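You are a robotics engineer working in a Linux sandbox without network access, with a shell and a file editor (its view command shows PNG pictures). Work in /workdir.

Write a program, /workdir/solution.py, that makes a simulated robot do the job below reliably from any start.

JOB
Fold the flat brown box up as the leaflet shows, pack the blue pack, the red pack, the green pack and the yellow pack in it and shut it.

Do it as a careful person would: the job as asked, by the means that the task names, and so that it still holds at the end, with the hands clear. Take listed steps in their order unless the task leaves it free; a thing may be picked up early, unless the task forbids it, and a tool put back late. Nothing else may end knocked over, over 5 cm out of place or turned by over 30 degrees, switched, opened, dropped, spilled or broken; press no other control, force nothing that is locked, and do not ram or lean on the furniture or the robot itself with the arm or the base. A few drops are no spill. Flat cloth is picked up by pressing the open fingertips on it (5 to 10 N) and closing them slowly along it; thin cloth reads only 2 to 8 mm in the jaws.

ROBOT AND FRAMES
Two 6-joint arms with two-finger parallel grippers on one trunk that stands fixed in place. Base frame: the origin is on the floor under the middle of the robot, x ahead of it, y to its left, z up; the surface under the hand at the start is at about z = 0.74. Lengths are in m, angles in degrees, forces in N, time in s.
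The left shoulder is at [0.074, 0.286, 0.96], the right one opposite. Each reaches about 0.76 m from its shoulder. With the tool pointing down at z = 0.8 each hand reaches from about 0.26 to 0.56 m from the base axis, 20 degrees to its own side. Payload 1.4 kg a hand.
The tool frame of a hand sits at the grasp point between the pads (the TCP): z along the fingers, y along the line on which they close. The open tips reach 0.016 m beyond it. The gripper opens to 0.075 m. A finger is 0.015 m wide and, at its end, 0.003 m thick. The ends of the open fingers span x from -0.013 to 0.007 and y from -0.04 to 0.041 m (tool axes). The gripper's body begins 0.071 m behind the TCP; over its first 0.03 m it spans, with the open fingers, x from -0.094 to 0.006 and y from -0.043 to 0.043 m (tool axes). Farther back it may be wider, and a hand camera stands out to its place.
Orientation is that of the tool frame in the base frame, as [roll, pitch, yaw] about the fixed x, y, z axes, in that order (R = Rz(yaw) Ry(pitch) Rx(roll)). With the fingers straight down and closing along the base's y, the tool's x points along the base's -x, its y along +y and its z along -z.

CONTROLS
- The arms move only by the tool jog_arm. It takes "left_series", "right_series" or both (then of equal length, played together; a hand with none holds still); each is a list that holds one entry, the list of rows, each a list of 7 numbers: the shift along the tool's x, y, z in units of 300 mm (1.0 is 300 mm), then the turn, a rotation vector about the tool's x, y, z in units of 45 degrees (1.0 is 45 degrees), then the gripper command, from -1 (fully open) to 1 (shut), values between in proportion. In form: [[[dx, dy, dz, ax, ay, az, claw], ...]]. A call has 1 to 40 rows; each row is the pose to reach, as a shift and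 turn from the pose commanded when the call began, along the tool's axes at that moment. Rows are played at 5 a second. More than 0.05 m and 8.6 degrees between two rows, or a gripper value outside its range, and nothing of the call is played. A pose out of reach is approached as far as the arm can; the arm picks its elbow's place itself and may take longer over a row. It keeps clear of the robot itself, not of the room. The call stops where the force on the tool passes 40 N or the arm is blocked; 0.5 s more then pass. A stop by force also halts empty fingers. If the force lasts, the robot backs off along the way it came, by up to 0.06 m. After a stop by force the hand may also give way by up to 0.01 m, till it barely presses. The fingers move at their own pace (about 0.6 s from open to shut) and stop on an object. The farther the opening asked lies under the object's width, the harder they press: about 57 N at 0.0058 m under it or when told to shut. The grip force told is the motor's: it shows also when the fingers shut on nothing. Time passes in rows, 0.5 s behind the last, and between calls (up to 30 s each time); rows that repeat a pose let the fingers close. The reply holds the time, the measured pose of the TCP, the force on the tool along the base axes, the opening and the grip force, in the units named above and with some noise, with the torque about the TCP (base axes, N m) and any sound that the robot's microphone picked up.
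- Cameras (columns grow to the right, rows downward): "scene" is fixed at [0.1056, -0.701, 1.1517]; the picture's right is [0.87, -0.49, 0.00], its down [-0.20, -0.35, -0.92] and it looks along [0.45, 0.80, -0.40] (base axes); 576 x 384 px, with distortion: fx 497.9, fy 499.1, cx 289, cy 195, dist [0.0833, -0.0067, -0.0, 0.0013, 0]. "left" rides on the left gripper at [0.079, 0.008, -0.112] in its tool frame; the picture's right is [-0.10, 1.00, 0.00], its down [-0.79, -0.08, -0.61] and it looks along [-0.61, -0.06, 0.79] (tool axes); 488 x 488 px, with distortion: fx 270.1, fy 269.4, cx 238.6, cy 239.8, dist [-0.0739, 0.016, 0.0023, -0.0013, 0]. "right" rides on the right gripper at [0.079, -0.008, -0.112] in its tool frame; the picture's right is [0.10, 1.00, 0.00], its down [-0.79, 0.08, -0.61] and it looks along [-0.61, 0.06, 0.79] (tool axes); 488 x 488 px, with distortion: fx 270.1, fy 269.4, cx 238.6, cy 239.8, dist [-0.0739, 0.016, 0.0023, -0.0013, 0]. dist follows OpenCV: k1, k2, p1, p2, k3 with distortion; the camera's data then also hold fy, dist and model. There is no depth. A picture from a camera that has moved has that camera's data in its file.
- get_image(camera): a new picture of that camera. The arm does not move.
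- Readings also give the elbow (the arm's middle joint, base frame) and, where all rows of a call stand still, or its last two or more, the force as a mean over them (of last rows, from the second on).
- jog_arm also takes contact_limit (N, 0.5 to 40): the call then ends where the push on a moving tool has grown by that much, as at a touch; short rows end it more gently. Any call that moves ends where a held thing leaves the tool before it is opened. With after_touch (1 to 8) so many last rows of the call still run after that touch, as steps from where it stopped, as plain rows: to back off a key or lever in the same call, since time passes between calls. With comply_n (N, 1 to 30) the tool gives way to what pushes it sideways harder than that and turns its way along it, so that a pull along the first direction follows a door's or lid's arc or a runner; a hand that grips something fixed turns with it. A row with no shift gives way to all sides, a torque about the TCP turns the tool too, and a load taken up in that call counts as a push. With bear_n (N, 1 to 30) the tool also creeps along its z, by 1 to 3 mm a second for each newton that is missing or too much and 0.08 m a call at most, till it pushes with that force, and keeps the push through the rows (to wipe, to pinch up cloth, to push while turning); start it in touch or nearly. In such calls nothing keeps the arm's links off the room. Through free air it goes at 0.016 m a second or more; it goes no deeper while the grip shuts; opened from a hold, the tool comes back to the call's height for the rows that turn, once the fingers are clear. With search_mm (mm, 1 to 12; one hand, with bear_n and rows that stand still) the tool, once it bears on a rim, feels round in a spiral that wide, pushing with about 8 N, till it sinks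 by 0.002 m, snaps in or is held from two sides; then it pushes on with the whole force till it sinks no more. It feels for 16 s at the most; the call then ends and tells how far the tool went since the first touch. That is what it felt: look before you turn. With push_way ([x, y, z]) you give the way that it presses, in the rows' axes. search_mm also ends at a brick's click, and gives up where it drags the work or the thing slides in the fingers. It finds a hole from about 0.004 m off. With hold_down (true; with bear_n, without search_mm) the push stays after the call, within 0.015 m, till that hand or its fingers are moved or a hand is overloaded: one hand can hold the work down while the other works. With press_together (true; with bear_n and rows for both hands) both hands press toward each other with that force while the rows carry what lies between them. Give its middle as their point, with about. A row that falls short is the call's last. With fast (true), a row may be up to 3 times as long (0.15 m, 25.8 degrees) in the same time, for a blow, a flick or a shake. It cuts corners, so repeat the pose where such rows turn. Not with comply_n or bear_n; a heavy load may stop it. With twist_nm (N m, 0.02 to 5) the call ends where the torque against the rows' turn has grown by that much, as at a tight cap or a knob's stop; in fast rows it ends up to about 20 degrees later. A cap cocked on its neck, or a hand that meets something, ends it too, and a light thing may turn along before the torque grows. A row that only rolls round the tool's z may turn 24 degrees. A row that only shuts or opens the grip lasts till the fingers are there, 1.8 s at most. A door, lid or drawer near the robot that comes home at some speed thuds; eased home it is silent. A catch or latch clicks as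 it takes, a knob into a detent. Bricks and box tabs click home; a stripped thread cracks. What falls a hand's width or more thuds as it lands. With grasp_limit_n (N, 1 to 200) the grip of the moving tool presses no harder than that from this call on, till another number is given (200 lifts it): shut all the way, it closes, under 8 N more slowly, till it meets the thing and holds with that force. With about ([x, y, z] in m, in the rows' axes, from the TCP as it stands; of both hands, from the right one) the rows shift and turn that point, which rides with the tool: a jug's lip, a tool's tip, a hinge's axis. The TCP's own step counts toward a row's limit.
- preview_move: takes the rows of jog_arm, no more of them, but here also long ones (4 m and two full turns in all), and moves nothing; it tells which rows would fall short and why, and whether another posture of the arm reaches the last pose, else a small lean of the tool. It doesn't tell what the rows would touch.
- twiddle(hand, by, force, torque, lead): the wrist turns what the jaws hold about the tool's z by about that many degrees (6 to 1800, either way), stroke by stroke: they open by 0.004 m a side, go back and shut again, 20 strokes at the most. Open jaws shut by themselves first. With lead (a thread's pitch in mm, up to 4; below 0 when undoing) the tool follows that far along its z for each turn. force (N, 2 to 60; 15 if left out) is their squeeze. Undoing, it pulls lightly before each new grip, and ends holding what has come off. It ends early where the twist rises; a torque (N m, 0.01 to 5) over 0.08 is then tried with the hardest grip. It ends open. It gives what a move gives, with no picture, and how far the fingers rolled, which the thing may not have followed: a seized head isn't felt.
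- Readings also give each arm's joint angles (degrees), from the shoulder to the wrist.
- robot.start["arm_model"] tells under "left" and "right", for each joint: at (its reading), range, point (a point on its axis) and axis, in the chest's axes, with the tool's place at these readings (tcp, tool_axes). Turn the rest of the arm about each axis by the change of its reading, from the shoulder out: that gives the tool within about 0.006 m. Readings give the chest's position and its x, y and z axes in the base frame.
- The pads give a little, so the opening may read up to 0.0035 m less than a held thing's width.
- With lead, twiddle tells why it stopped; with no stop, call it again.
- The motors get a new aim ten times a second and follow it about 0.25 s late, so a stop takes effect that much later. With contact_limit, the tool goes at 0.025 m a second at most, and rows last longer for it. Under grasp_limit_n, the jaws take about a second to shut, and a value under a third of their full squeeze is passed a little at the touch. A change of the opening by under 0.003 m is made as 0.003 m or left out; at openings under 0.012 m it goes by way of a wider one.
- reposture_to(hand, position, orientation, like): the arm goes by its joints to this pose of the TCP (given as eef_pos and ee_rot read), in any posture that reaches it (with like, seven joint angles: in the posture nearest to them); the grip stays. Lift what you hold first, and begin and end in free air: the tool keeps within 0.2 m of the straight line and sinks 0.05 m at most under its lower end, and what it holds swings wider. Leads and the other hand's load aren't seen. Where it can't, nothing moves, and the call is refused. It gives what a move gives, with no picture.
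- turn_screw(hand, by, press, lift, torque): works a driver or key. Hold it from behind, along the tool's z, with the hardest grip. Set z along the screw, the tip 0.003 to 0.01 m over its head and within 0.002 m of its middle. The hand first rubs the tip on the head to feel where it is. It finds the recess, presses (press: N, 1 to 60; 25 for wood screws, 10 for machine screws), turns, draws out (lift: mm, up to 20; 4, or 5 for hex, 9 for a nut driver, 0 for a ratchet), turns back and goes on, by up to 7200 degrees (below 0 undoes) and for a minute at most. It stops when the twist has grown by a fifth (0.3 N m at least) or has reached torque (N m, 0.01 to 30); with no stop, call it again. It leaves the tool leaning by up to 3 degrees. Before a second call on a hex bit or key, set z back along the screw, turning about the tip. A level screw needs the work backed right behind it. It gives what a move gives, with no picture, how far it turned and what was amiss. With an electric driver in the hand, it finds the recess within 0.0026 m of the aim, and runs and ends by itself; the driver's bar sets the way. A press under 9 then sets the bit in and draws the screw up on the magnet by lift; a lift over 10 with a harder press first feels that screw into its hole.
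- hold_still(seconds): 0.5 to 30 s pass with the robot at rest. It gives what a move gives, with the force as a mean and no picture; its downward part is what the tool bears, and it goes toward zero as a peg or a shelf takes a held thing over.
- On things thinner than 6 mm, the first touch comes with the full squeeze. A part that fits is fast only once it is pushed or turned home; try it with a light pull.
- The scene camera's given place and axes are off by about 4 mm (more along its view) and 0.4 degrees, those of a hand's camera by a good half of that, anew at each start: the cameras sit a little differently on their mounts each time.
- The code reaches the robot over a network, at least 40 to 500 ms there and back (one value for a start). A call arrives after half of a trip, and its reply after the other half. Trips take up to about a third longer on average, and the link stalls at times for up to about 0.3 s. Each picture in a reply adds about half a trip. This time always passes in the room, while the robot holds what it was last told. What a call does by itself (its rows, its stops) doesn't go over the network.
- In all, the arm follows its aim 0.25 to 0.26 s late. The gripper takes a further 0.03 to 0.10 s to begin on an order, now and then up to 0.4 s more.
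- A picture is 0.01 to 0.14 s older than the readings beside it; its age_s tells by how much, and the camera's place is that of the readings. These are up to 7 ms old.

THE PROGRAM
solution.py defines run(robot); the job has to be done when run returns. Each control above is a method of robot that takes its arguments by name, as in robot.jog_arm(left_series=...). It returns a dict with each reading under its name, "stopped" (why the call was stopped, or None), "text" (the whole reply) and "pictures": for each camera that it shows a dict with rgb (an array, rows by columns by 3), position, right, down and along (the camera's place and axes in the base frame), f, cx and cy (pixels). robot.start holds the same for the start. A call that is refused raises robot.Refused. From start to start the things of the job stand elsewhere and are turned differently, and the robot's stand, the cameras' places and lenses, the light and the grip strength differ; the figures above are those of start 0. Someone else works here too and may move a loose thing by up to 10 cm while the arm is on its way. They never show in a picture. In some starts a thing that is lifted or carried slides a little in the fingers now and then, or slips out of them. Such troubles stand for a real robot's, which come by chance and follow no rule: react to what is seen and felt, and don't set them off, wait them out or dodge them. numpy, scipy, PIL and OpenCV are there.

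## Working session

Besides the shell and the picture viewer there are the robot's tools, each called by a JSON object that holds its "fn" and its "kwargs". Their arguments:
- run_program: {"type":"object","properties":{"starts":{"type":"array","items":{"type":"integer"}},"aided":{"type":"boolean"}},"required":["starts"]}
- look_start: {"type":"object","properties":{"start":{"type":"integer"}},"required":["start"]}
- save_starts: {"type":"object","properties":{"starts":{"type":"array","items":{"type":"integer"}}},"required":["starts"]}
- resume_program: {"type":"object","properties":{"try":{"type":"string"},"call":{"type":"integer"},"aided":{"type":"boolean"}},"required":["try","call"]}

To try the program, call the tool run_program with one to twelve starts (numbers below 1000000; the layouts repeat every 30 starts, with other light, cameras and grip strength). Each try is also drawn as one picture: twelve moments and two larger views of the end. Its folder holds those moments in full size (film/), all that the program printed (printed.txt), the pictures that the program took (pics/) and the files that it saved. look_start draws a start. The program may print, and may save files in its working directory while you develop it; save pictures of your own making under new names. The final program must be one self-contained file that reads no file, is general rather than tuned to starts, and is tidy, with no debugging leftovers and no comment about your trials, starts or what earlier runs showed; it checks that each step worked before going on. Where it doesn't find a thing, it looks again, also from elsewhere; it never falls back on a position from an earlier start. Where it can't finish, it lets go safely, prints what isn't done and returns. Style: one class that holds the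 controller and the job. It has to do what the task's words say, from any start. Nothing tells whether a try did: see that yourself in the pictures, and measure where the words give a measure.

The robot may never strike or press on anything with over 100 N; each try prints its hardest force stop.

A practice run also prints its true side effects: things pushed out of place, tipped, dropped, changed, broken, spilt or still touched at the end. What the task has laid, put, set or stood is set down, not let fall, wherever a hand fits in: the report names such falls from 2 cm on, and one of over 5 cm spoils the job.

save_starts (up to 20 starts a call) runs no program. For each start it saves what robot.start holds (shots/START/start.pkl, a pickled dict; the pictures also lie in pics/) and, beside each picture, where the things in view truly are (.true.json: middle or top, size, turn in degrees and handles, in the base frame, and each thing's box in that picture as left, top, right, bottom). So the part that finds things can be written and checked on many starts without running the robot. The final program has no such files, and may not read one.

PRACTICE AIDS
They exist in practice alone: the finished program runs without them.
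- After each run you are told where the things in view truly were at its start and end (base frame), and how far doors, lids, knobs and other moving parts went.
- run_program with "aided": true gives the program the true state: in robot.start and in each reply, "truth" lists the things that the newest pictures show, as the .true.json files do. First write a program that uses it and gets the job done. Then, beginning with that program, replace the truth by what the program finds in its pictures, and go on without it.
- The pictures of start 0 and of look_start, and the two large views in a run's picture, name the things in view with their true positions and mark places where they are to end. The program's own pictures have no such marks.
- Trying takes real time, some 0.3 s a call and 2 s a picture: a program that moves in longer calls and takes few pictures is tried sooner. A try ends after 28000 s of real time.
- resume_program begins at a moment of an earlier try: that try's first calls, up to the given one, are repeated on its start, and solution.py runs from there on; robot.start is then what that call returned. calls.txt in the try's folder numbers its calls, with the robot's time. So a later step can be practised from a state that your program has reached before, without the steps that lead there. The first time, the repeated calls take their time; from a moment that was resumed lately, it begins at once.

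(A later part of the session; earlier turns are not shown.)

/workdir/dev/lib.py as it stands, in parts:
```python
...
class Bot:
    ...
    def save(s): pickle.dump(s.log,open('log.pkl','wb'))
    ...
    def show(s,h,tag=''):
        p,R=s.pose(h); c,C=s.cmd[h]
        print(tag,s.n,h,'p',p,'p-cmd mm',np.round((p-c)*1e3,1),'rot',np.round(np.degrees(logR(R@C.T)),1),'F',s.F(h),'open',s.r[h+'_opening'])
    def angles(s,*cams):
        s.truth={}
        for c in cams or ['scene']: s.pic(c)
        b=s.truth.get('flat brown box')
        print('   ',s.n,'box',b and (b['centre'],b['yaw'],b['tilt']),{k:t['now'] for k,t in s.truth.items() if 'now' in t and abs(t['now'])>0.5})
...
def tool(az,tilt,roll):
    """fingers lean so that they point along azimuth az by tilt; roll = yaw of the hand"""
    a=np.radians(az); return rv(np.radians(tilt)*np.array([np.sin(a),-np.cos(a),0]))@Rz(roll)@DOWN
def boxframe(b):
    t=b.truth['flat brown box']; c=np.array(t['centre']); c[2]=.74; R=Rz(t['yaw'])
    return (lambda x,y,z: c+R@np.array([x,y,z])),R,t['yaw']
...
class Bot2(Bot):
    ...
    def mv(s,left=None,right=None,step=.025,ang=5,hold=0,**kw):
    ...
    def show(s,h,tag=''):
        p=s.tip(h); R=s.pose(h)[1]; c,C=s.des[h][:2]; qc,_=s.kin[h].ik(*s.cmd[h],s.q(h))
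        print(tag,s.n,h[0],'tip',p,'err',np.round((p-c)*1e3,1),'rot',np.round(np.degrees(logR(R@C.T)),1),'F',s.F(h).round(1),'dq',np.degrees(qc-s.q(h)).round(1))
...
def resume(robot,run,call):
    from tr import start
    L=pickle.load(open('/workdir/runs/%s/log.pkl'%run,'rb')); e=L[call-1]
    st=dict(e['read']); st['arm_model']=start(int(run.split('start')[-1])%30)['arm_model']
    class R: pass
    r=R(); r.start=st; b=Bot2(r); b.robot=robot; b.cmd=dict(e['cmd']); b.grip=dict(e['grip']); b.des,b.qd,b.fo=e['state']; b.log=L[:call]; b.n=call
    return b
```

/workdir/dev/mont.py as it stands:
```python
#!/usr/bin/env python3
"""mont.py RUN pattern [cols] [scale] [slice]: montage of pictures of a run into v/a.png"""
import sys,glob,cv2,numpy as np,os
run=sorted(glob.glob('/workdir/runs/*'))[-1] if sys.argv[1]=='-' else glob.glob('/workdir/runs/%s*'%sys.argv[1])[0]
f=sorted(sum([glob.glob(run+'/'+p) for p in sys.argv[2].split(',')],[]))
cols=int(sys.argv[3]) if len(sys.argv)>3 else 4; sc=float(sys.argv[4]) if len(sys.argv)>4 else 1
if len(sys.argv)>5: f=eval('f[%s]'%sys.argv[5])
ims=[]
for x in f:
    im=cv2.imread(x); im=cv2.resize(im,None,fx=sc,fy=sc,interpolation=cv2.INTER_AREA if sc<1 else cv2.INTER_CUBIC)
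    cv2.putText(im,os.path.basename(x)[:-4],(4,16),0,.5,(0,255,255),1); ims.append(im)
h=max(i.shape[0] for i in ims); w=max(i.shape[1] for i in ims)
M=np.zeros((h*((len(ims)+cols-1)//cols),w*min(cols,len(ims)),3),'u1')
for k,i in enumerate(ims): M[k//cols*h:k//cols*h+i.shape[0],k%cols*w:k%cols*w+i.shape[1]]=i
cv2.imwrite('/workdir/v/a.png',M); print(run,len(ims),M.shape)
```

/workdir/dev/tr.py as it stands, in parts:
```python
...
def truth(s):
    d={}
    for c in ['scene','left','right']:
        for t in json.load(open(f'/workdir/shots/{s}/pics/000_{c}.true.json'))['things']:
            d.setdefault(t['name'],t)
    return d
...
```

{"fn": "run_program", "kwargs": {"starts": [9], "aided": true}}

```text
start 9: the program crashed; ended at 37 s after 30 calls; force stops 0; side effects: kit box is still touched; picture: runs/014_start9/film.png
truly, at the start (base frame, m): flat brown box middle [0.475, 0.093, 0.741], turned 9.0 degrees; blue pack middle [0.586, -0.176, 0.755], turned 123.0 degrees; flat brown box inside top [0.474, 0.095, 0.743], turned 9.0 degrees; red pack middle [0.44, -0.226, 0.754], turned -90.0 degrees; green pack middle [0.595, -0.289, 0.75], turned -20.0 degrees; yellow pack middle [0.75, -0.247, 0.749], turned 48.0 degrees; flat brown box left side middle [0.357, 0.075, 0.741], turned to 0.0 degrees (shut 90.0, open 0.0); flat brown box left back ear middle [0.342, 0.17, 0.741], turned to 0.0 degrees (shut 90.0, open 0.0); flat brown box left front ear middle [0.373, -0.024, 0.741], turned to -0.0 degrees (shut 90.0, open 0.0); flat brown box back wall middle [0.46, 0.189, 0.741], turned to -0.0 degrees (shut 90.0, open 0.0); flat brown box front wall middle [0.49, -0.003, 0.741], turned to -0.0 degrees (shut 90.0, open 0.0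); flat brown box left lid wing middle [0.337, 0.265, 0.741], turned to 0.0 degrees (shut 90.0, open 0.0); flat brown box wall top middle [0.494, -0.028, 0.741], turned to -0.0 degrees (shut 90.0, open 0.0); flat brown box inner wall middle [0.498, -0.053, 0.741], turned to 0.0 degrees (shut 90.0, open 0.0); flat brown box lid middle [0.445, 0.279, 0.741], turned to -0.0 degrees (shut 90.0, open 0.0); flat brown box right side middle [0.592, 0.112, 0.741], turned to 0.0 degrees (shut 90.0, open 0.0)
truly, at the end (base frame, m): flat brown box middle [0.475, 0.094, 0.741], turned 10.0 degrees; blue pack middle [0.586, -0.176, 0.755], turned 123.0 degrees; flat brown box inside top [0.474, 0.096, 0.743], turned 10.0 degrees; red pack middle [0.44, -0.226, 0.754], turned -90.0 degrees; green pack middle [0.595, -0.289, 0.75], turned -20.0 degrees; yellow pack middle [0.75, -0.247, 0.749], turned 48.0 degrees; flat brown box left side middle [0.36, 0.075, 0.752], turned to 28.1 degrees (shut 90.0, open 0.0); flat brown box front wall middle [0.491, -0.001, 0.742], turned to 0.0 degrees (shut 90.0, open 0.0); flat brown box wall top middle [0.495, -0.027, 0.742], turned to -0.0 degrees (shut 90.0, open 0.0); flat brown box left back ear middle [0.344, 0.169, 0.752], turned to 0.0 degrees (shut 90.0, open 0.0); flat brown box left front ear middle [0.377, -0.023, 0.752], turned to -0.0 degrees (shut 90.0, open 0.0); flat brown box inner wall middle [0.499, -0.052, 0.742], turned to -0.0 degrees (shut 90.0, open 0.0); flat brown box back wall middle [0.458, 0.189, 0.741], turned to 0.0 degrees (shut 90.0, open 0.0); flat brown box right side middle [0.592, 0.114, 0.742], turned to 0.1 degrees (shut 90.0, open 0.0); flat brown box right front ear middle [0.609, 0.016, 0.742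], turned to 0.0 degrees (shut 90.0, open 0.0); flat brown box right back ear middle [0.576, 0.209, 0.742], turned to 0.0 degrees (shut 90.0, open 0.0)
truly, parts that move: flat brown box left side turns from 90 (shut) to 0 (open) degrees: 0 at the start, 0 to 59.2 on the way, 28.1 at the end; flat brown box left back ear turns from 90 (shut) to 0 (open) degrees: 0 at the start, 0 to 0 on the way, 0 at the end; flat brown box left front ear turns from 90 (shut) to 0 (open) degrees: -0 at the start, -0 to -0 on the way, -0 at the end; flat brown box back wall turns from 90 (shut) to 0 (open) degrees: -0 at the start, -0 to 0.1 on the way, 0 at the end; flat brown box front wall turns from 90 (shut) to 0 (open) degrees: -0 at the start, -0 to -0 on the way, 0 at the end; flat brown box left lid wing turns from 90 (shut) to 0 (open) degrees: 0 at the start, 0 to 0 on the way, 0 at the end; flat brown box wall top turns from 90 (shut) to 0 (open) degrees: -0 at the start, -0 to -0 on the way, -0 at the end; flat brown box inner wall turns from 90 (shut) to 0 (open) degrees: 0 at the start, 0 to 0 on the way, -0 at the end
Traceback (most recent call last):
  File "solution.py", line 26, in run
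    b.mv(left=W(last,g=-.6),hold=3); b.mv(left=W(last,.1,g=-.6),hold=3); b.angles('left')
    ~~~~^^^^^^^^^^^^^^^^^^^^^^^^^^^
  File "/workdir/dev/lib.py", line 146, in mv
    return s.rows(paths,**kw)
           ~~~~~~^^^^^^^^^^^^
  File "/workdir/dev/lib.py", line 76, in rows
    if any('out of reach' in l for l in extra): s.save(); raise RuntimeError(extra)
                                                          ^^^^^^^^^^^^^^^^^^^^^^^^^
RuntimeError: ["left hand out of reach, approached as far as the arm can: row 8 (row 8: the arm would meet the robot's body; short by 0.005 m and 1.0 degrees)"]
```

```bash
cd /workdir; ./o
```

```text
    1 box ([0.475, 0.093, 0.741], 9.0, 0) {}
 4 r tip [0.4765 0.0706 0.7436] err [-1.6 -2.7  4.6] rot [-0.9  0.6 -0.7] F [-1.3 -3.3 14.6] dq [ 0.2  4.9  2.1  1.5  2.6 -0.3]
 5 r tip [0.461  0.0687 0.7437] err [ 7.5 -0.6  4.7] rot [ 0.2 -1.6 -0.6] F [5.2 0.3 8.4] dq [1.4 3.  3.5 8.8 0.2 1.2]
 6 r tip [0.4641 0.0689 0.7444] err [10.7 -0.4  5.4] rot [ 0.3 -2.1 -0.9] F [2.  0.  8.5] dq [0.7 2.4 2.5 4.6 2.2 0.3]
    8 box ([0.465, 0.092, 0.741], 8.0, 0) {}
 9 l tip [0.3562 0.0762 0.7543] err [-1.4 -0.7  0.7] rot [0.1 0.1 0. ] F [-0.8  0.5  0.8] dq [-0.5  1.3 -0.9 -1.1 -0.8 -0.9]
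    11 box ([0.465, 0.092, 0.741], 8.0, 0) {}
 12 l tip [0.3586 0.0764 0.7641] err [ 1.1 -0.5 10.5] rot [ 1.7 -2.1 -0.4] F [-5.1  1.4  5.9] dq [-1.1  1.8 -0.7 -1.5 -3.4  0.1]
    14 box ([0.476, 0.094, 0.741], 8.0, 0) {'left side': 42.5}
at 45 15 l tip [0.3588 0.0763 0.7642] err [ 1.3 -0.6 10.6] rot [ 1.7 -2.1 -0.3] F [-6.4  1.9  7.3] dq [-1.1  1.8 -0.6 -1.5 -3.4  0.1]
    16 box ([0.476, 0.094, 0.741], 8.0, 0) {'left side': 42.6}
    18 box ([0.476, 0.094, 0.741], 8.0, 0) {'left side': 20.9}
    20 box ([0.476, 0.094, 0.741], 8.0, 0) {'left side': 20.9}
at 60 22 l tip [0.3686 0.0752 0.7651] err [ 7.6 -2.2  8.9] rot [ 0.8 -2.3 -0.8] F [-0.4  0.4  1.1] dq [-0.6 -0.6 -0.5  1.1 -2.7  0.7]
    23 box ([0.476, 0.094, 0.741], 9.0, 0) {'left side': 57.6}
    25 box ([0.476, 0.094, 0.741], 9.0, 0) {'left side': 26.3}
    27 box ([0.476, 0.094, 0.741], 9.0, 0) {'left side': 26.3}
  call 29  None ['left hand out of reach, approached as far as the arm can: row 6 (row 6: the arm would meet the other arm; short by 0.003 m and 3.0 degrees)']
['left hand out of reach, approached as far as the arm can: row 6 (row 6: the arm would meet the other arm; short by 0.003 m and 3.0 degrees)']
  call 30  None ["left hand out of reach, approached as far as the arm can: row 8 (row 8: the arm would meet the robot's body; short by 0.005 m and 1.0 degrees)"]
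Traceback (most recent call last):
  File "solution.py", line 26, in run
    b.mv(left=W(last,g=-.6),hold=3); b.mv(left=W(last,.1,g=-.6),hold=3); b.angles('left')
    ~~~~^^^^^^^^^^^^^^^^^^^^^^^^^^^
  File "/workdir/dev/lib.py", line 146, in mv
    return s.rows(paths,**kw)
           ~~~~~~^^^^^^^^^^^^
  File "/workdir/dev/lib.py", line 76, in rows
    if any('out of reach' in l for l in extra): s.save(); raise RuntimeError(extra)
                                                          ^^^^^^^^^^^^^^^^^^^^^^^^^
RuntimeError: ["left hand out of reach, approached as far as the arm can: row 8 (row 8: the arm would meet the robot's body; short by 0.005 m and 1.0 degrees)"]
```

```bash
cd /workdir; cat > solution.py <<'E'
import sys; sys.path.insert(0,'/workdir/dev')
from lib import *
def run(robot):
    sys.stdout=open('out.txt','w',buffering=1)
    b=resume(robot,'014_start9',12); b.angles('left')
    def wait(t): robot.hold_still(seconds=t); b.n+=1; b.log.append(None)
    B,RB,yaw=boxframe(b)
    b.mv(right=[(B(0,-.03,.05),None,1,[0,0,0]),(B(0,-.25,.15),)])
    def P(a,r): a=np.radians(a); return B(-.0965-r*np.cos(a),0,.0015+r*np.sin(a))
    def W(a,r=.024,g=1): return (P(a,r),tool(yaw,90-a,-90+yaw),g)
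    last=45
    for A,t in ((45,0),(45,25),(70,0),(90,0),(90,0),(90,25),(110,0),(110,25)):
        try:
            b.mv(left=[W(a) for a in np.linspace(last,A,6)],hold=2); b.show('left','at %d wait %d'%(A,t))
            if t: wait(t); b.show('left')
            b.angles('left')
            back=max(45,A-35)
            b.mv(left=[W(a) for a in np.linspace(A,back,4)]+[W(back,g=-1)],hold=4); b.angles('left')
            if t: wait(10); b.angles('left')
            b.mv(left=W(back),hold=4); last=back
        except RuntimeError as e: print(e); break
    b.save()
E
```

```text
(no output)
```

{"fn": "resume_program", "kwargs": {"try": "014_start9", "call": 12, "aided": true}}

```text
start 9: the program ran to its end; ended at 199 s after 51 calls; force stops 0; side effects: none; picture: runs/015_start9/film.png
truly, at the start (base frame, m): flat brown box middle [0.475, 0.093, 0.741], turned 9.0 degrees; blue pack middle [0.586, -0.176, 0.755], turned 123.0 degrees; flat brown box inside top [0.474, 0.095, 0.743], turned 9.0 degrees; red pack middle [0.44, -0.226, 0.754], turned -90.0 degrees; green pack middle [0.595, -0.289, 0.75], turned -20.0 degrees; yellow pack middle [0.75, -0.247, 0.749], turned 48.0 degrees; flat brown box left side middle [0.357, 0.075, 0.741], turned to 0.0 degrees (shut 90.0, open 0.0); flat brown box left back ear middle [0.342, 0.17, 0.741], turned to 0.0 degrees (shut 90.0, open 0.0); flat brown box left front ear middle [0.373, -0.024, 0.741], turned to -0.0 degrees (shut 90.0, open 0.0); flat brown box back wall middle [0.46, 0.189, 0.741], turned to -0.0 degrees (shut 90.0, open 0.0); flat brown box front wall middle [0.49, -0.003, 0.741], turned to -0.0 degrees (shut 90.0, open 0.0); flat brown box left lid wing middle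 [0.337, 0.265, 0.741], turned to 0.0 degrees (shut 90.0, open 0.0); flat brown box wall top middle [0.494, -0.028, 0.741], turned to -0.0 degrees (shut 90.0, open 0.0); flat brown box inner wall middle [0.498, -0.053, 0.741], turned to 0.0 degrees (shut 90.0, open 0.0); flat brown box lid middle [0.445, 0.279, 0.741], turned to -0.0 degrees (shut 90.0, open 0.0); flat brown box right side middle [0.592, 0.112, 0.741], turned to 0.0 degrees (shut 90.0, open 0.0)
truly, at the end (base frame, m): flat brown box middle [0.506, 0.102, 0.742], turned 10.0 degrees; blue pack middle [0.586, -0.176, 0.755], turned 123.0 degrees; flat brown box inside top [0.506, 0.104, 0.743], turned 10.0 degrees; red pack middle [0.44, -0.226, 0.754], turned -90.0 degrees; green pack middle [0.595, -0.289, 0.75], turned -20.0 degrees; yellow pack middle [0.75, -0.247, 0.749], turned 48.0 degrees; flat brown box left side middle [0.39, 0.08, 0.748], turned to 17.8 degrees (shut 90.0, open 0.0); flat brown box left back ear middle [0.373, 0.175, 0.748], turned to -0.0 degrees (shut 90.0, open 0.0); flat brown box left front ear middle [0.408, -0.017, 0.748], turned to -0.0 degrees (shut 90.0, open 0.0); flat brown box back wall middle [0.489, 0.197, 0.742], turned to 0.0 degrees (shut 90.0, open 0.0); flat brown box front wall middle [0.524, 0.007, 0.742], turned to 0.0 degrees (shut 90.0, open 0.0); flat brown box left lid wing middle [0.364, 0.27, 0.742], turned to 0.0 degrees (shut 90.0, open 0.0); flat brown box wall top middle [0.529, -0.019, 0.742], turned to -0.0 degrees (shut 90.0, open 0.0); flat brown box inner wall middle [0.533, -0.044, 0.742], turned to -0.0 degrees (shut 90.0, open 0.0); flat brown box lid middle [0.472, 0.287, 0.742], turned to -0.0 degrees (shut 90.0, open 0.0);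 flat brown box right side middle [0.624, 0.124, 0.742], turned to 0.2 degrees (shut 90.0, open 0.0)
truly, parts that move: flat brown box left side turns from 90 (shut) to 0 (open) degrees: 0 at the start, 0 to 43.5 on the way, 17.8 at the end; flat brown box left back ear turns from 90 (shut) to 0 (open) degrees: 0 at the start, 0 to 0 on the way, -0 at the end; flat brown box left front ear turns from 90 (shut) to 0 (open) degrees: -0 at the start, -0 to -0 on the way, -0 at the end; flat brown box back wall turns from 90 (shut) to 0 (open) degrees: -0 at the start, -0 to 0.2 on the way, 0 at the end; flat brown box front wall turns from 90 (shut) to 0 (open) degrees: -0 at the start, -0 to 0.1 on the way, 0 at the end; flat brown box left lid wing turns from 90 (shut) to 0 (open) degrees: 0 at the start, 0 to 0 on the way, 0 at the end; flat brown box wall top turns from 90 (shut) to 0 (open) degrees: -0 at the start, -0 to -0 on the way, -0 at the end; flat brown box inner wall turns from 90 (shut) to 0 (open) degrees: 0 at the start, 0 to 0 on the way, -0 at the end
```

```bash
cd /workdir; ./o
```

```text
    13 box ([0.476, 0.094, 0.741], 8.0, 0) {'left side': 42.5}
at 45 wait 0 15 l tip [0.3664 0.0785 0.7659] err [2.8 0.3 7.5] rot [ 1.3 -1.5 -0.1] F [-0.9 -0.2  0.9] dq [-0.7 -0.8 -0.6  0.2 -2.7  0.1]
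    16 box ([0.483, 0.096, 0.742], 9.0, 0) {'left side': 43.5}
    18 box ([0.488, 0.097, 0.742], 9.0, 0) {'left side': 22.8}
at 45 wait 25 20 l tip [0.3686 0.0754 0.7697] err [ 5.  -2.9 11.2] rot [ 0.5 -1.4 -0.1] F [-0.5  0.3  1.7] dq [-0.5 -0.1 -0.2 -0.2 -2.1  0.1]
 21 l tip [0.3686 0.0754 0.7697] err [ 5.  -2.9 11.2] rot [ 0.5 -1.4 -0.1] F [-0.5  0.3  1.7] dq [-0.5 -0.1 -0.2 -0.2 -2.1  0.1]
    22 box ([0.491, 0.097, 0.742], 10.0, 0) {'left side': 42.8}
    24 box ([0.495, 0.098, 0.742], 10.0, 0) {'left side': 22.8}
    26 box ([0.495, 0.098, 0.742], 10.0, 0) {'left side': 22.8}
at 70 wait 0 28 l tip [0.3713 0.0791 0.7634] err [-1.  -0.3 -0.6] rot [-0.1  0.2 -0.3] F [-1.9  1.1  0.5] dq [-0.4  1.1 -1.2  0.9 -0.5 -0.4]
    29 box ([0.505, 0.1, 0.742], 11.0, 0) {'left side': 21.7}
    31 box ([0.504, 0.101, 0.742], 11.0, 0) {'left side': 17.8}
at 90 wait 0 33 l tip [0.3797 0.0796 0.7654] err [-0.7 -0.9 -0.1] rot [-0.2 -0.   0.1] F [-1.7  1.1  0.4] dq [-0.5  1.2 -1.1  0.9 -0.6 -0.8]
    34 box ([0.506, 0.101, 0.742], 11.0, 0) {'left side': 17.9}
    36 box ([0.506, 0.101, 0.742], 11.0, 0) {'left side': 17.7}
at 90 wait 0 38 l tip [0.3796 0.0799 0.7654] err [-0.9 -0.7 -0.1] rot [-0.3  0.2 -0. ] F [-1.4  1.   0.3] dq [-0.4  1.2 -1.2  0.9 -0.4 -0.6]
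    39 box ([0.506, 0.101, 0.742], 11.0, 0) {'left side': 17.7}
    41 box ([0.506, 0.102, 0.742], 10.0, 0) {'left side': 17.8}
at 90 wait 25 43 l tip [0.3792 0.0806 0.7668] err [-1.3  0.   1.3] rot [-0.3  0.1 -0.1] F [-1.1  1.3  0.2] dq [-0.3  1.5 -1.4  0.8 -0.4 -0.5]
 44 l tip [0.3792 0.0806 0.7668] err [-1.3  0.   1.3] rot [-0.3  0.1 -0.1] F [-1.1  1.3  0.2] dq [-0.3  1.5 -1.4  0.8 -0.4 -0.5]
    45 box ([0.506, 0.102, 0.742], 10.0, 0) {'left side': 17.8}
    47 box ([0.506, 0.102, 0.742], 10.0, 0) {'left side': 17.8}
    49 box ([0.506, 0.102, 0.742], 10.0, 0) {'left side': 17.8}
at 110 wait 0 51 l tip [0.3889 0.0807 0.765 ] err [ 0.3 -1.   1. ] rot [-0.1 -0.4 -0.2] F [-2.3  1.2  0.3] dq [-0.5  1.5 -1.4  1.2 -0.9 -0.7]
    52 box ([0.506, 0.102, 0.742], 10.0, 0) {'left side': 17.8}
    54 box ([0.506, 0.102, 0.742], 10.0, 0) {'left side': 17.8}
at 110 wait 25 56 l tip [0.3894 0.0808 0.7661] err [ 0.8 -0.9  2.1] rot [-0.2 -0.4 -0.3] F [-2.2  1.2  0.3] dq [-0.5  1.5 -1.2  1.  -0.8 -0.5]
 57 l tip [0.3894 0.0808 0.7661] err [ 0.8 -0.9  2.1] rot [-0.2 -0.4 -0.3] F [-2.2  1.2  0.3] dq [-0.5  1.5 -1.2  1.  -0.8 -0.5]
    58 box ([0.506, 0.102, 0.742], 10.0, 0) {'left side': 17.8}
    60 box ([0.506, 0.102, 0.742], 10.0, 0) {'left side': 17.8}
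    62 box ([0.506, 0.102, 0.742], 10.0, 0) {'left side': 17.8}
```

```bash
cd /workdir; cat > solution.py <<'E'
import sys; sys.path.insert(0,'/workdir/dev')
from lib import *
def run(robot):
    sys.stdout=open('out.txt','w',buffering=1)
    b=resume(robot,'014_start9',12); b.angles('left')
    def wait(t): robot.hold_still(seconds=t); b.n+=1; b.log.append(None)
    B,RB,yaw=boxframe(b)
    b.mv(right=[(B(0,-.03,.03),None,1,[0,0,0]),(B(0.03,-.065,.02),tool(80,45,60)),(B(0.03,-.06,0),None,1,[0,0,-6])])
    def P(a,r): a=np.radians(a); return B(-.0965-r*np.cos(a),0,.0015+r*np.sin(a))
    def W(a,r=.024,g=1): return (P(a,r),tool(yaw,90-a,-90+yaw),g)
    last=45
    for A,t in ((75,0),(90,0),(90,0),(90,20),(105,0),(115,0)):
        try:
            b.mv(left=[W(a) for a in np.linspace(last,A,6)],hold=2); b.show('left','at %d wait %d'%(A,t))
            if t: wait(t); b.show('left')
            b.angles('left')
            back=max(45,A-35)
            b.mv(left=[W(a) for a in np.linspace(A,back,4)],hold=2); b.angles('left')
            b.mv(left=W(back,g=-1),hold=4); b.angles('left'); B,RB,yaw=boxframe(b)
            b.mv(left=W(back,r=.015),hold=4); last=back
        except RuntimeError as e: print(e); break
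    b.save()
E
```

```text
(no output)
```

{"fn": "resume_program", "kwargs": {"try": "014_start9", "call": 12, "aided": true}}

```text
start 9: the program ran to its end; ended at 100 s after 45 calls; force stops 0; side effects: kit box is still touched; kit box front is still touched; kit box left side is still touched; picture: runs/016_start9/film.png
truly, at the start (base frame, m): flat brown box middle [0.475, 0.093, 0.741], turned 9.0 degrees; blue pack middle [0.586, -0.176, 0.755], turned 123.0 degrees; flat brown box inside top [0.474, 0.095, 0.743], turned 9.0 degrees; red pack middle [0.44, -0.226, 0.754], turned -90.0 degrees; green pack middle [0.595, -0.289, 0.75], turned -20.0 degrees; yellow pack middle [0.75, -0.247, 0.749], turned 48.0 degrees; flat brown box left side middle [0.357, 0.075, 0.741], turned to 0.0 degrees (shut 90.0, open 0.0); flat brown box left back ear middle [0.342, 0.17, 0.741], turned to 0.0 degrees (shut 90.0, open 0.0); flat brown box left front ear middle [0.373, -0.024, 0.741], turned to -0.0 degrees (shut 90.0, open 0.0); flat brown box back wall middle [0.46, 0.189, 0.741], turned to -0.0 degrees (shut 90.0, open 0.0); flat brown box front wall middle [0.49, -0.003, 0.741], turned to -0.0 degrees (shut 90.0, open 0.0); flat brown box left lid wing middle [0.337, 0.265, 0.741], turned to 0.0 degrees (shut 90.0, open 0.0); flat brown box wall top middle [0.494, -0.028, 0.741], turned to -0.0 degrees (shut 90.0, open 0.0); flat brown box inner wall middle [0.498, -0.053, 0.741], turned to 0.0 degrees (shut 90.0, open 0.0); flat brown box lid middle [0.445, 0.279, 0.741], turned to -0.0 degrees (shut 90.0, open 0.0); flat brown box right side middle [0.592, 0.112, 0.741], turned to 0.0 degrees (shut 90.0, open 0.0)
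truly, at the end (base frame, m): flat brown box middle [0.459, 0.106, 0.742], turned 11.0 degrees; blue pack middle [0.586, -0.176, 0.755], turned 123.0 degrees; flat brown box inside top [0.458, 0.108, 0.743], turned 11.0 degrees; red pack middle [0.44, -0.226, 0.754], turned -90.0 degrees; green pack middle [0.595, -0.289, 0.75], turned -20.0 degrees; yellow pack middle [0.75, -0.247, 0.749], turned 48.0 degrees; flat brown box left side middle [0.36, 0.087, 0.764], turned to 78.8 degrees (shut 90.0, open 0.0); flat brown box front wall middle [0.477, 0.011, 0.742], turned to 0.5 degrees (shut 90.0, open 0.0); flat brown box wall top middle [0.482, -0.014, 0.742], turned to 0.0 degrees (shut 90.0, open 0.0); flat brown box right front ear middle [0.594, 0.031, 0.743], turned to 1.3 degrees (shut 90.0, open 0.0); flat brown box inner wall middle [0.487, -0.039, 0.742], turned to -0.0 degrees (shut 90.0, open 0.0); flat brown box left back ear middle [0.341, 0.181, 0.764], turned to 0.0 degrees (shut 90.0, open 0.0); flat brown box left front ear middle [0.378, -0.011, 0.763], turned to -0.2 degrees (shut 90.0, open 0.0); flat brown box right side middle [0.576, 0.129, 0.742], turned to 1.3 degrees (shut 90.0, open 0.0); flat brown box back wall middle [0.44, 0.201, 0.742], turned to -0.3 degrees (shut 90.0, open 0.0); flat brown box left lid wing middle [0.315, 0.273, 0.742], turned to 0.0 degrees (shut 90.0, open 0.0)
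truly, parts that move: flat brown box left side turns from 90 (shut) to 0 (open) degrees: 0 at the start, 0 to 110.2 on the way, 78.8 at the end; flat brown box left back ear turns from 90 (shut) to 0 (open) degrees: 0 at the start, 0 to 0 on the way, 0 at the end; flat brown box left front ear turns from 90 (shut) to 0 (open) degrees: -0 at the start, -0.2 to -0 on the way, -0.2 at the end; flat brown box back wall turns from 90 (shut) to 0 (open) degrees: -0 at the start, -0.9 to 0.2 on the way, -0.3 at the end; flat brown box front wall turns from 90 (shut) to 0 (open) degrees: -0 at the start, -0 to 1.7 on the way, 0.5 at the end; flat brown box left lid wing turns from 90 (shut) to 0 (open) degrees: 0 at the start, 0 to 0 on the way, 0 at the end; flat brown box wall top turns from 90 (shut) to 0 (open) degrees: -0 at the start, -0 to -0 on the way, 0 at the end; flat brown box inner wall turns from 90 (shut) to 0 (open) degrees: 0 at the start, 0 to 0 on the way, -0 at the end
```

```bash
cd /workdir; ./o
```

```text
    13 box ([0.476, 0.094, 0.741], 8.0, 0) {'left side': 42.5}
at 75 wait 0 15 l tip [0.3799 0.0811 0.771 ] err [5.6 1.4 6.3] rot [ 0.8 -1.6 -0.4] F [-1.6  2.1  2.9] dq [-0.4  1.7 -0.8  0.7 -2.4  0. ]
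    16 box ([0.482, 0.098, 0.742], 9.0, 0) {'left side': 73.4}
    18 box ([0.482, 0.1, 0.741], 9.0, 0) {'left side': 43.9}
    20 box ([0.482, 0.1, 0.742], 9.0, 0) {'left side': 36.0}
at 90 wait 0 22 l tip [0.3862 0.0867 0.7608] err [-0.5  1.8 -4.7] rot [ 0.9 -2.2 -0.9] F [-1.6  0.9 -2.7] dq [-1.1  1.8 -3.7  3.9 -2.8 -0.6]
    23 box ([0.481, 0.102, 0.742], 10.0, 0) {'left side': 87.6}
    25 box ([0.479, 0.105, 0.742], 9.0, 0) {'left side': 54.0}
    27 box ([0.479, 0.105, 0.742], 9.0, 0) {'left side': 44.2}
at 90 wait 0 29 l tip [0.3833 0.088  0.7629] err [-0.4 -1.9 -2.6] rot [ 0.3 -2.2 -0.8] F [-1.5 -0.2 -1.8] dq [-1.3  1.9 -3.3  3.7 -2.2 -0.9]
    30 box ([0.477, 0.106, 0.742], 10.0, 0) {'left side': 87.5}
    32 box ([0.474, 0.108, 0.741], 9.0, 0) {'left side': 54.8}
    34 box ([0.474, 0.108, 0.742], 9.0, 0) {'left side': 46.8}
at 90 wait 20 36 l tip [0.3756 0.0915 0.7607] err [-3.1 -1.4 -4.8] rot [ 0.3 -1.7 -1.1] F [-1.8  0.5 -1.8] dq [-1.3  1.8 -3.7  3.8 -2.  -0.6]
 37 l tip [0.3756 0.0915 0.7607] err [-3.1 -1.4 -4.8] rot [ 0.3 -1.7 -1.1] F [-1.8  0.5 -1.8] dq [-1.3  1.8 -3.7  3.8 -2.  -0.6]
    38 box ([0.47, 0.107, 0.742], 10.0, 0) {'left side': 88.3, 'right side': 0.6}
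    40 box ([0.467, 0.109, 0.742], 9.0, 0) {'left side': 54.8, 'right side': 0.6}
    42 box ([0.467, 0.109, 0.742], 9.0, 0) {'left side': 51.1, 'right side': 0.6}
at 105 wait 0 44 l tip [0.3683 0.0955 0.7602] err [-9.5  0.6 -4.5] rot [ 0.8 -0.4 -0.6] F [-3.8  0.9 -1.7] dq [-1.4  2.3 -4.5  3.1 -1.5 -1.2]
    45 box ([0.46, 0.106, 0.745], 11.0, 2) {'left side': 102.7, 'front wall': 0.8, 'right front ear': 0.7, 'right side': 1.9, 'back wall': -0.6}
    47 box ([0.46, 0.108, 0.743], 9.0, 1) {'left side': 68.7, 'front wall': 0.6, 'right front ear': 0.7, 'right side': 1.4}
    49 box ([0.46, 0.108, 0.742], 9.0, 0) {'left side': 55.5, 'right front ear': 0.7, 'right side': 1.4}
  call 51  None ['the left forearm leant on something, up to 4 N']
at 115 wait 0 51 l tip [0.3698 0.0921 0.7667] err [-4.9 -2.4  3.4] rot [ 1.3 -1.9 -0. ] F [-3.8  2.4 -1. ] dq [-1.6  3.7 -4.7  3.3 -2.3 -2.7]
    52 box ([0.459, 0.104, 0.748], 12.0, 3) {'left side': 110.2, 'front wall': 1.7, 'right front ear': 1.8, 'right side': 2.2, 'back wall': -0.9}
  call 53  None ['the left forearm leant on something, up to 5 N']
    54 box ([0.458, 0.107, 0.742], 10.0, 0) {'left side': 78.5, 'front wall': 0.6, 'right front ear': 1.3, 'right side': 1.4}
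    56 box ([0.459, 0.107, 0.742], 10.0, 0) {'left side': 60.2, 'right front ear': 1.3, 'right side': 1.4}
```

```bash
cd /workdir; python3 - <<'E'
import pickle,numpy as np
for run in ('014_start9','015_start9','016_start9'):
    L=pickle.load(open('runs/%s/log.pkl'%run,'rb'))
    print(run)
    for e in L[8:]:
        if e is None: print('wait'); continue
        r=e['r']
        if e['kind']=='jog': print(e['n'],r['t'],'F',r['left_contact_force'],'T',r['left_torque'],r['left_opening'],r['left_finger_force'],end=' ')
        else:
            print([ (t['now']) for t in r.get('truth',[]) if t['name'].endswith('left side')],end='')
        print() if e['kind']!='jog' else None
E
python3 dev/mont.py 016 'film/*' 4 0.7
```

```text
014_start9
9 14.1 F [-0.6, 0.2, 1.1] T [0.05, -0.01, 0.05] 0.0751 0.1 [0.0]
[0.0]
12 16.6 F [-5.9, 2.6, 7.3] T [-0.12, -0.26, -0.12] 0.002 49.5 [42.5]
[42.5]
15 19.3 F [-6.4, 2.6, 7.5] T [-0.11, -0.24, -0.09] 0.002 49.3 [42.6]
17 21.1 F [-0.6, 1.5, 0.6] T [0.01, 0.01, 0.01] 0.06 0.0 [20.9]
19 22.6 F [-0.5, 0.4, 1.6] T [0.02, -0.01, 0.01] 0.06 0.1 [20.9]
21 24.6 F [-4.2, 0.6, 4.7] T [0.03, -0.18, -0.16] 0.0023 49.5 22 27.2 F [0.6, 0.9, 1.8] T [-0.04, -0.24, -0.27] 0.0023 49.9 [57.6]
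24 29.0 F [-0.8, 0.1, -0.6] T [-0.02, -0.04, -0.01] 0.0594 0.1 [26.3]
26 30.8 F [0.3, -0.3, 1.7] T [0.01, 0.04, -0.01] 0.0594 0.0 [26.3]
28 32.9 F [1.5, -0.2, 1.9] T [0.21, -0.14, -0.22] 0.0023 49.5 29 34.7 F [-0.3, 2.0, 0.4] T [-0.12, -0.22, -0.18] 0.002 49.5 30 37.0 F [0.9, 0.7, 1.1] T [-0.01, 0.01, -0.02] 0.0597 0.1 015_start9
9 14.1 F [-0.6, 0.2, 1.1] T [0.05, -0.01, 0.05] 0.0751 0.1 [0.0]
[0.0]
12 16.6 F [-5.9, 2.6, 7.3] T [-0.12, -0.26, -0.12] 0.002 49.5 [42.5]
14 20.0 F [-3.5, 0.8, 4.6] T [0.21, -0.16, 0.11] 0.002 49.5 15 22.2 F [-0.7, 0.0, -0.8] T [0.18, -0.19, 0.08] 0.002 49.5 [43.5]
17 25.0 F [0.2, -0.9, -1.0] T [-0.04, -0.01, 0.0] 0.0751 0.2 [22.8]
19 27.2 F [0.6, -0.3, 1.8] T [0.0, -0.17, -0.02] 0.0023 49.9 20 29.4 F [-1.1, 0.6, 1.9] T [0.08, -0.15, 0.0] 0.0023 50.5 wait
[42.8]
23 57.8 F [-0.5, -0.6, -0.2] T [-0.02, 0.0, -0.01] 0.0751 0.0 [22.8]
wait
[22.8]
27 70.5 F [0.3, 0.2, -1.0] T [0.01, 0.0, -0.04] 0.0 38.4 28 73.2 F [-0.9, 0.9, 1.6] T [0.0, 0.01, 0.02] 0.0 38.3 [21.7]
30 76.7 F [-0.5, -0.4, 0.2] T [0.01, 0.01, -0.05] 0.0751 0.1 [17.8]
32 78.7 F [-0.5, -1.5, 0.9] T [0.0, 0.07, 0.0] 0.0 34.0 33 81.8 F [-1.8, 1.3, 0.0] T [-0.01, -0.01, -0.01] 0.0 34.4 [17.9]
35 85.9 F [0.2, 0.1, 0.9] T [0.02, 0.03, -0.03] 0.0748 0.2 [17.7]
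37 88.1 F [1.1, 0.6, -0.1] T [0.01, 0.05, 0.01] 0.0 36.8 38 91.3 F [-1.4, 1.5, 0.4] T [0.03, -0.02, 0.02] 0.0 36.9 [17.7]
40 95.3 F [0.0, 0.0, 0.4] T [0.0, 0.03, 0.01] 0.0748 0.0 [17.8]
42 97.4 F [1.3, 0.0, 0.3] T [0.0, 0.04, -0.02] 0.0 34.4 43 100.5 F [-2.0, 1.4, -0.2] T [0.02, -0.01, 0.01] 0.0 34.8 wait
[17.8]
46 130.3 F [0.6, -0.5, 0.3] T [0.04, 0.01, -0.04] 0.0751 0.1 [17.8]
wait
[17.8]
50 143.0 F [-1.0, 0.3, 0.1] T [-0.03, -0.04, -0.02] 0.0 39.2 51 147.2 F [-2.9, 0.7, 0.4] T [0.01, -0.02, 0.02] 0.0 38.7 [17.8]
53 151.2 F [2.5, -1.8, -1.1] T [0.03, 0.05, -0.01] 0.0751 0.0 [17.8]
55 153.3 F [1.5, -0.7, 0.3] T [0.0, 0.02, 0.01] 0.0 34.5 56 156.4 F [-1.9, 1.2, 1.6] T [0.0, -0.01, 0.02] 0.0 34.6 wait
[17.8]
59 186.2 F [1.0, -1.4, 0.7] T [0.0, 0.04, -0.01] 0.0748 0.1 [17.8]
wait
[17.8]
63 198.9 F [1.2, -1.1, -0.5] T [0.03, 0.02, -0.05] 0.0 38.4 016_start9
9 14.1 F [-0.6, 0.2, 1.1] T [0.05, -0.01, 0.05] 0.0751 0.1 [0.0]
[0.0]
12 16.6 F [-5.9, 2.6, 7.3] T [-0.12, -0.26, -0.12] 0.002 49.5 [42.5]
14 19.0 F [-3.2, 0.9, 4.1] T [0.11, -0.18, -0.02] 0.002 49.5 15 22.2 F [-1.2, 2.0, 1.0] T [-0.04, -0.22, -0.11] 0.002 49.5 [73.4]
17 25.0 F [-1.7, -0.3, 4.7] T [-0.12, -0.07, -0.25] 0.002 48.8 [43.9]
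19 27.5 F [-0.7, 0.4, -0.4] T [-0.01, 0.03, -0.04] 0.0751 0.0 [36.0]
21 29.1 F [-3.8, 1.3, 4.6] T [0.09, -0.05, -0.04] 0.002 50.3 22 32.3 F [-1.6, 1.6, -2.9] T [0.16, -0.14, -0.02] 0.002 50.3 [87.6]
24 35.3 F [1.9, 0.3, -2.7] T [0.43, 0.07, -0.01] 0.002 50.1 [54.0]
26 37.4 F [1.8, -0.6, 2.9] T [0.04, -0.05, -0.01] 0.0748 0.0 [44.2]
28 39.0 F [-3.0, -0.9, 6.8] T [0.16, 0.0, 0.0] 0.002 50.1 29 42.2 F [-0.9, -0.5, -1.9] T [0.29, -0.11, -0.08] 0.002 50.0 [87.5]
31 45.2 F [1.4, -0.7, -0.2] T [0.18, 0.01, -0.21] 0.002 50.1 [54.8]
33 47.7 F [-0.4, -1.0, 0.8] T [0.04, 0.04, -0.03] 0.0751 0.1 [46.8]
35 49.3 F [-2.3, -1.0, 5.4] T [0.1, 0.01, -0.12] 0.002 49.7 36 52.5 F [-2.8, 0.7, -1.3] T [0.16, -0.07, -0.09] 0.002 50.1 wait
[88.3]
39 76.1 F [0.6, -1.7, 0.3] T [0.14, 0.07, -0.24] 0.002 50.2 [54.8]
41 78.1 F [1.0, -0.4, 1.0] T [0.0, 0.02, 0.0] 0.0751 0.0 [51.1]
43 79.7 F [0.8, -1.6, 1.0] T [0.23, 0.02, -0.26] 0.0023 50.2 44 83.3 F [-4.2, 1.4, -2.2] T [0.11, -0.08, -0.12] 0.002 49.8 [102.7]
46 86.4 F [2.7, -1.4, -1.7] T [0.32, 0.03, -0.11] 0.002 49.4 [68.7]
48 88.5 F [1.0, -0.6, -0.7] T [-0.02, 0.0, -0.02] 0.0748 0.1 [55.5]
50 90.1 F [0.5, -0.4, 3.6] T [-0.02, 0.01, -0.35] 0.0023 50.1 51 93.3 F [-4.1, 2.1, -1.5] T [-0.09, -0.16, 0.27] 0.002 50.0 [110.2]
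53 96.3 F [2.1, -2.0, -2.5] T [0.28, 0.03, -0.13] 0.002 49.9 [78.5]
55 98.4 F [0.4, -0.6, -1.5] T [-0.04, 0.01, -0.02] 0.0748 0.0 [60.2]
57 100.0 F [-2.8, 2.9, 5.4] T [-0.32, -0.05, -0.3] 0.002 50.2 /workdir/runs/016_start9 12 (840, 1792, 3)
```

View /workdir/runs/016_start9/film.png

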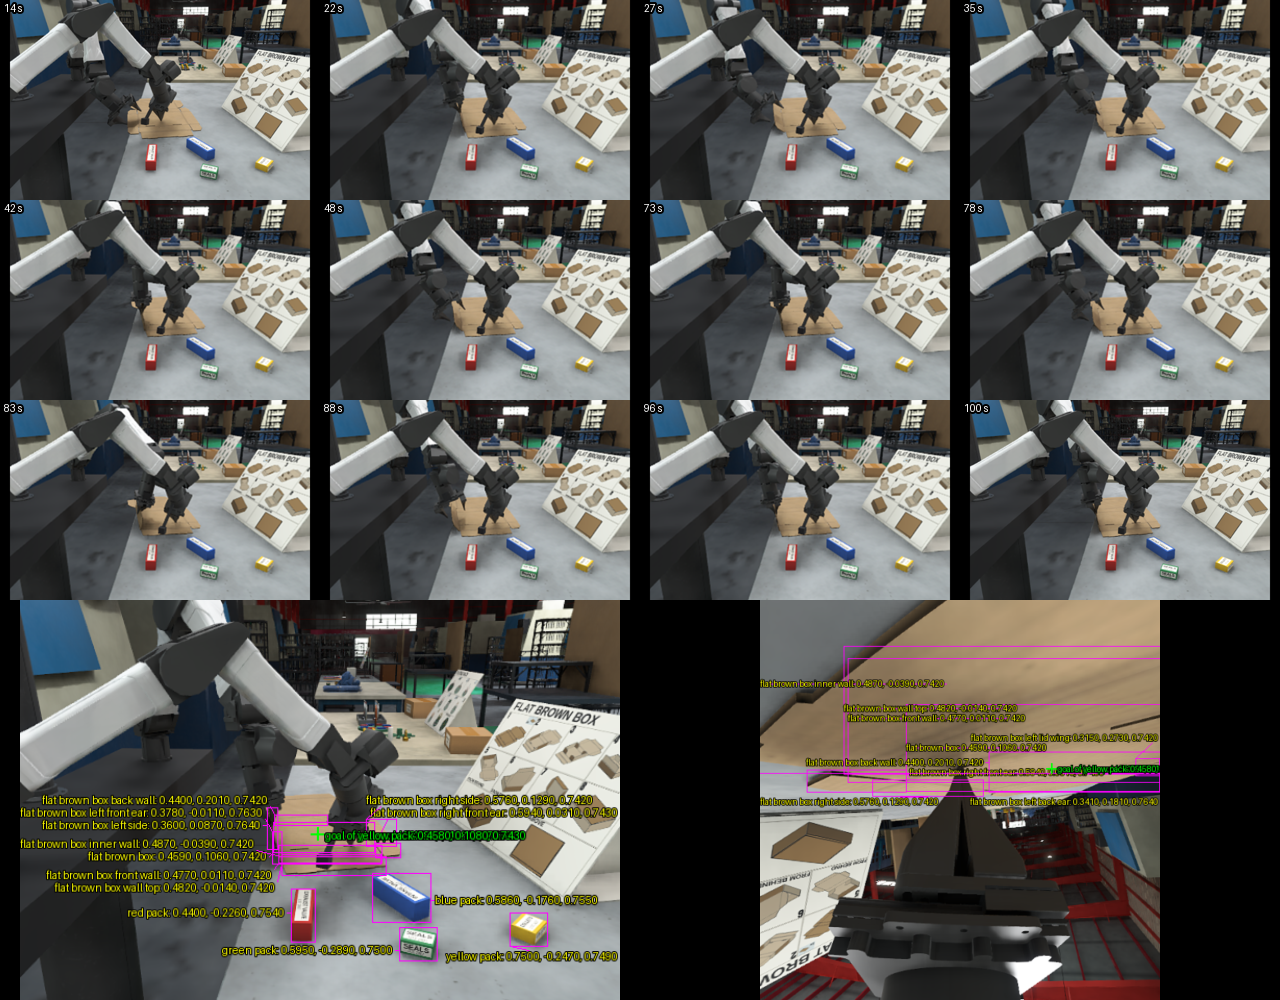

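```bash
cd /workdir; cat dev/tr.py; cat dev/an6.py; python3 - <<'E'
import sys; sys.path.insert(0,'dev')
from tr import *
for s in range(30):
    t=truth(s)
    b=t['flat brown box']; print(s,b['centre'][:2],b['yaw'],[ (k[0],t[k]['centre'][:2]) for k in t if k.endswith('pack') ])
E
```

```text
import json, numpy as np, pickle
def truth(s):
    d={}
    for c in ['scene','left','right']:
        for t in json.load(open(f'/workdir/shots/{s}/pics/000_{c}.true.json'))['things']:
            d.setdefault(t['name'],t)
    return d
def start(s): return pickle.load(open(f'/workdir/shots/{s}/start.pkl','rb'))
from lib import *; from tr import *; import cv2
ims=[]
for s in range(30):
    st=start(s); res=.0035
    u,v=np.meshgrid(np.arange(.6,-.5,-res),np.arange(.95,0,-res)); X=np.stack([v,u,0*u+.74],-1)
    c=st['pictures']['scene']; uv=project(c,X).astype('f4'); im=cv2.remap(c['rgb'][...,::-1],uv[...,0],uv[...,1],cv2.INTER_LINEAR).copy()
    for x in (.2,.3,.7): cv2.line(im,(0,int((.95-x)/res)),(400,int((.95-x)/res)),(0,255,255))
    cv2.line(im,(int(.6/res),0),(int(.6/res),400),(0,255,255)); cv2.putText(im,str(s),(3,15),0,.5,(0,0,255),2); ims.append(im)
cv2.imwrite('/workdir/v/a.png',np.vstack([np.hstack(ims[i*6:i*6+6]) for i in range(5)]))
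0 [0.477, 0.073] 33.0 [('b', [0.356, -0.255]), ('r', [0.493, -0.224]), ('g', [0.661, -0.146]), ('y', [0.743, -0.149])]
1 [0.413, 0.143] 153.0 [('b', [0.305, -0.24]), ('r', [0.537, -0.199]), ('g', [0.42, -0.195]), ('y', [0.577, 0.003])]
2 [0.476, 0.093] -10.0 [('b', [0.39, -0.184]), ('r', [0.357, -0.336]), ('g', [0.598, -0.235]), ('y', [0.592, -0.311])]
3 [0.463, 0.147] -2.0 [('b', [0.45, -0.101]), ('r', [0.664, -0.182]), ('g', [0.379, -0.196]), ('y', [0.549, -0.13])]
4 [0.49, 0.014] 0.0 [('b', [0.513, -0.313]), ('r', [0.619, -0.307]), ('g', [0.665, -0.182]), ('y', [0.378, -0.211])]
5 [0.481, 0.143] 23.0 [('b', [0.4, -0.157]), ('r', [0.479, -0.236]), ('g', [0.584, -0.097]), ('y', [0.575, -0.164])]
6 [0.376, 0.165] -12.0 [('b', [0.266, -0.101]), ('r', [0.392, -0.208]), ('g', [0.487, -0.051]), ('y', [0.514, -0.158])]
7 [0.496, 0.138] 12.0 [('b', [0.457, -0.263]), ('r', [0.354, -0.058]), ('g', [0.48, -0.12]), ('y', [0.365, -0.224])]
8 [0.431, 0.177] -7.0 [('b', [0.692, -0.058]), ('r', [0.499, -0.067]), ('g', [0.526, -0.176]), ('y', [0.348, -0.219])]
9 [0.475, 0.093] 9.0 [('b', [0.586, -0.176]), ('r', [0.44, -0.226]), ('g', [0.595, -0.289]), ('y', [0.75, -0.247])]
10 [0.412, 0.234] -18.0 [('b', [0.489, -0.089]), ('r', [0.605, 0.088]), ('g', [0.376, -0.132]), ('y', [0.592, -0.147])]
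11 [0.495, 0.164] -13.0 [('b', [0.504, -0.141]), ('r', [0.362, -0.148]), ('g', [0.621, -0.147]), ('y', [0.575, -0.061])]
12 [0.434, 0.06] -6.0 [('b', [0.308, -0.255]), ('r', [0.574, -0.11]), ('g', [0.426, -0.224]), ('y', [0.595, -0.311])]
13 [0.476, 0.086] -19.0 [('b', [0.367, -0.182]), ('r', [0.495, -0.178]), ('g', [0.641, -0.147]), ('y', [0.688, -0.081])]
14 [0.405, 0.094] -2.0 [('b', [0.277, -0.298]), ('r', [0.456, -0.223]), ('g', [0.317, -0.181]), ('y', [0.385, -0.183])]
15 [0.418, 0.19] 30.0 [('b', [0.526, -0.249]), ('r', [0.485, -0.134]), ('g', [0.481, -0.062]), ('y', [0.334, -0.028])]
16 [0.441, 0.141] 46.0 [('b', [0.528, -0.105]), ('r', [0.363, -0.172]), ('g', [0.485, -0.229]), ('y', [0.636, -0.246])]
17 [0.441, 0.08] 10.0 [('b', [0.666, -0.133]), ('r', [0.438, -0.145]), ('g', [0.532, -0.23]), ('y', [0.305, -0.158])]
18 [0.534, 0.173] 43.0 [('b', [0.476, -0.214]), ('r', [0.636, -0.15]), ('g', [0.419, -0.021]), ('y', [0.534, -0.322])]
19 [0.394, 0.084] 19.0 [('b', [0.364, -0.342]), ('r', [0.341, -0.231]), ('g', [0.547, -0.213]), ('y', [0.505, -0.089])]
20 [0.465, 0.172] -16.0 [('b', [0.659, -0.071]), ('r', [0.442, -0.049]), ('g', [0.506, -0.128]), ('y', [0.456, -0.197])]
21 [0.527, 0.224] 21.0 [('b', [0.302, -0.048]), ('r', [0.38, -0.142]), ('g', [0.496, -0.012]), ('y', [0.356, 0.045])]
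22 [0.453, 0.222] -10.0 [('b', [0.416, -0.017]), ('r', [0.445, -0.123]), ('g', [0.553, -0.019]), ('y', [0.619, -0.138])]
23 [0.496, 0.146] -172.0 [('b', [0.513, -0.234]), ('r', [0.436, -0.333]), ('g', [0.678, -0.323]), ('y', [0.621, -0.192])]
24 [0.481, -0.014] 3.0 [('b', [0.455, -0.294]), ('r', [0.333, -0.282]), ('g', [0.485, -0.233]), ('y', [0.574, -0.367])]
25 [0.472, 0.164] -21.0 [('b', [0.363, -0.058]), ('r', [0.357, -0.221]), ('g', [0.446, -0.237]), ('y', [0.589, -0.141])]
26 [0.54, 0.18] 30.0 [('b', [0.749, -0.097]), ('r', [0.411, -0.072]), ('g', [0.597, -0.142]), ('y', [0.66, -0.031])]
27 [0.514, 0.248] -11.0 [('b', [0.428, 0.04]), ('r', [0.493, -0.21]), ('g', [0.577, -0.01]), ('y', [0.672, -0.054])]
28 [0.43, 0.207] 3.0 [('b', [0.318, -0.187]), ('r', [0.44, -0.183]), ('g', [0.305, -0.039]), ('y', [0.603, -0.056])]
29 [0.453, 0.057] -30.0 [('b', [0.548, -0.32]), ('r', [0.487, -0.215]), ('g', [0.616, -0.084]), ('y', [0.612, -0.223])]
```

```bash
cd /workdir; cd dev; python3 an6.py
```

```text
(no output)
```

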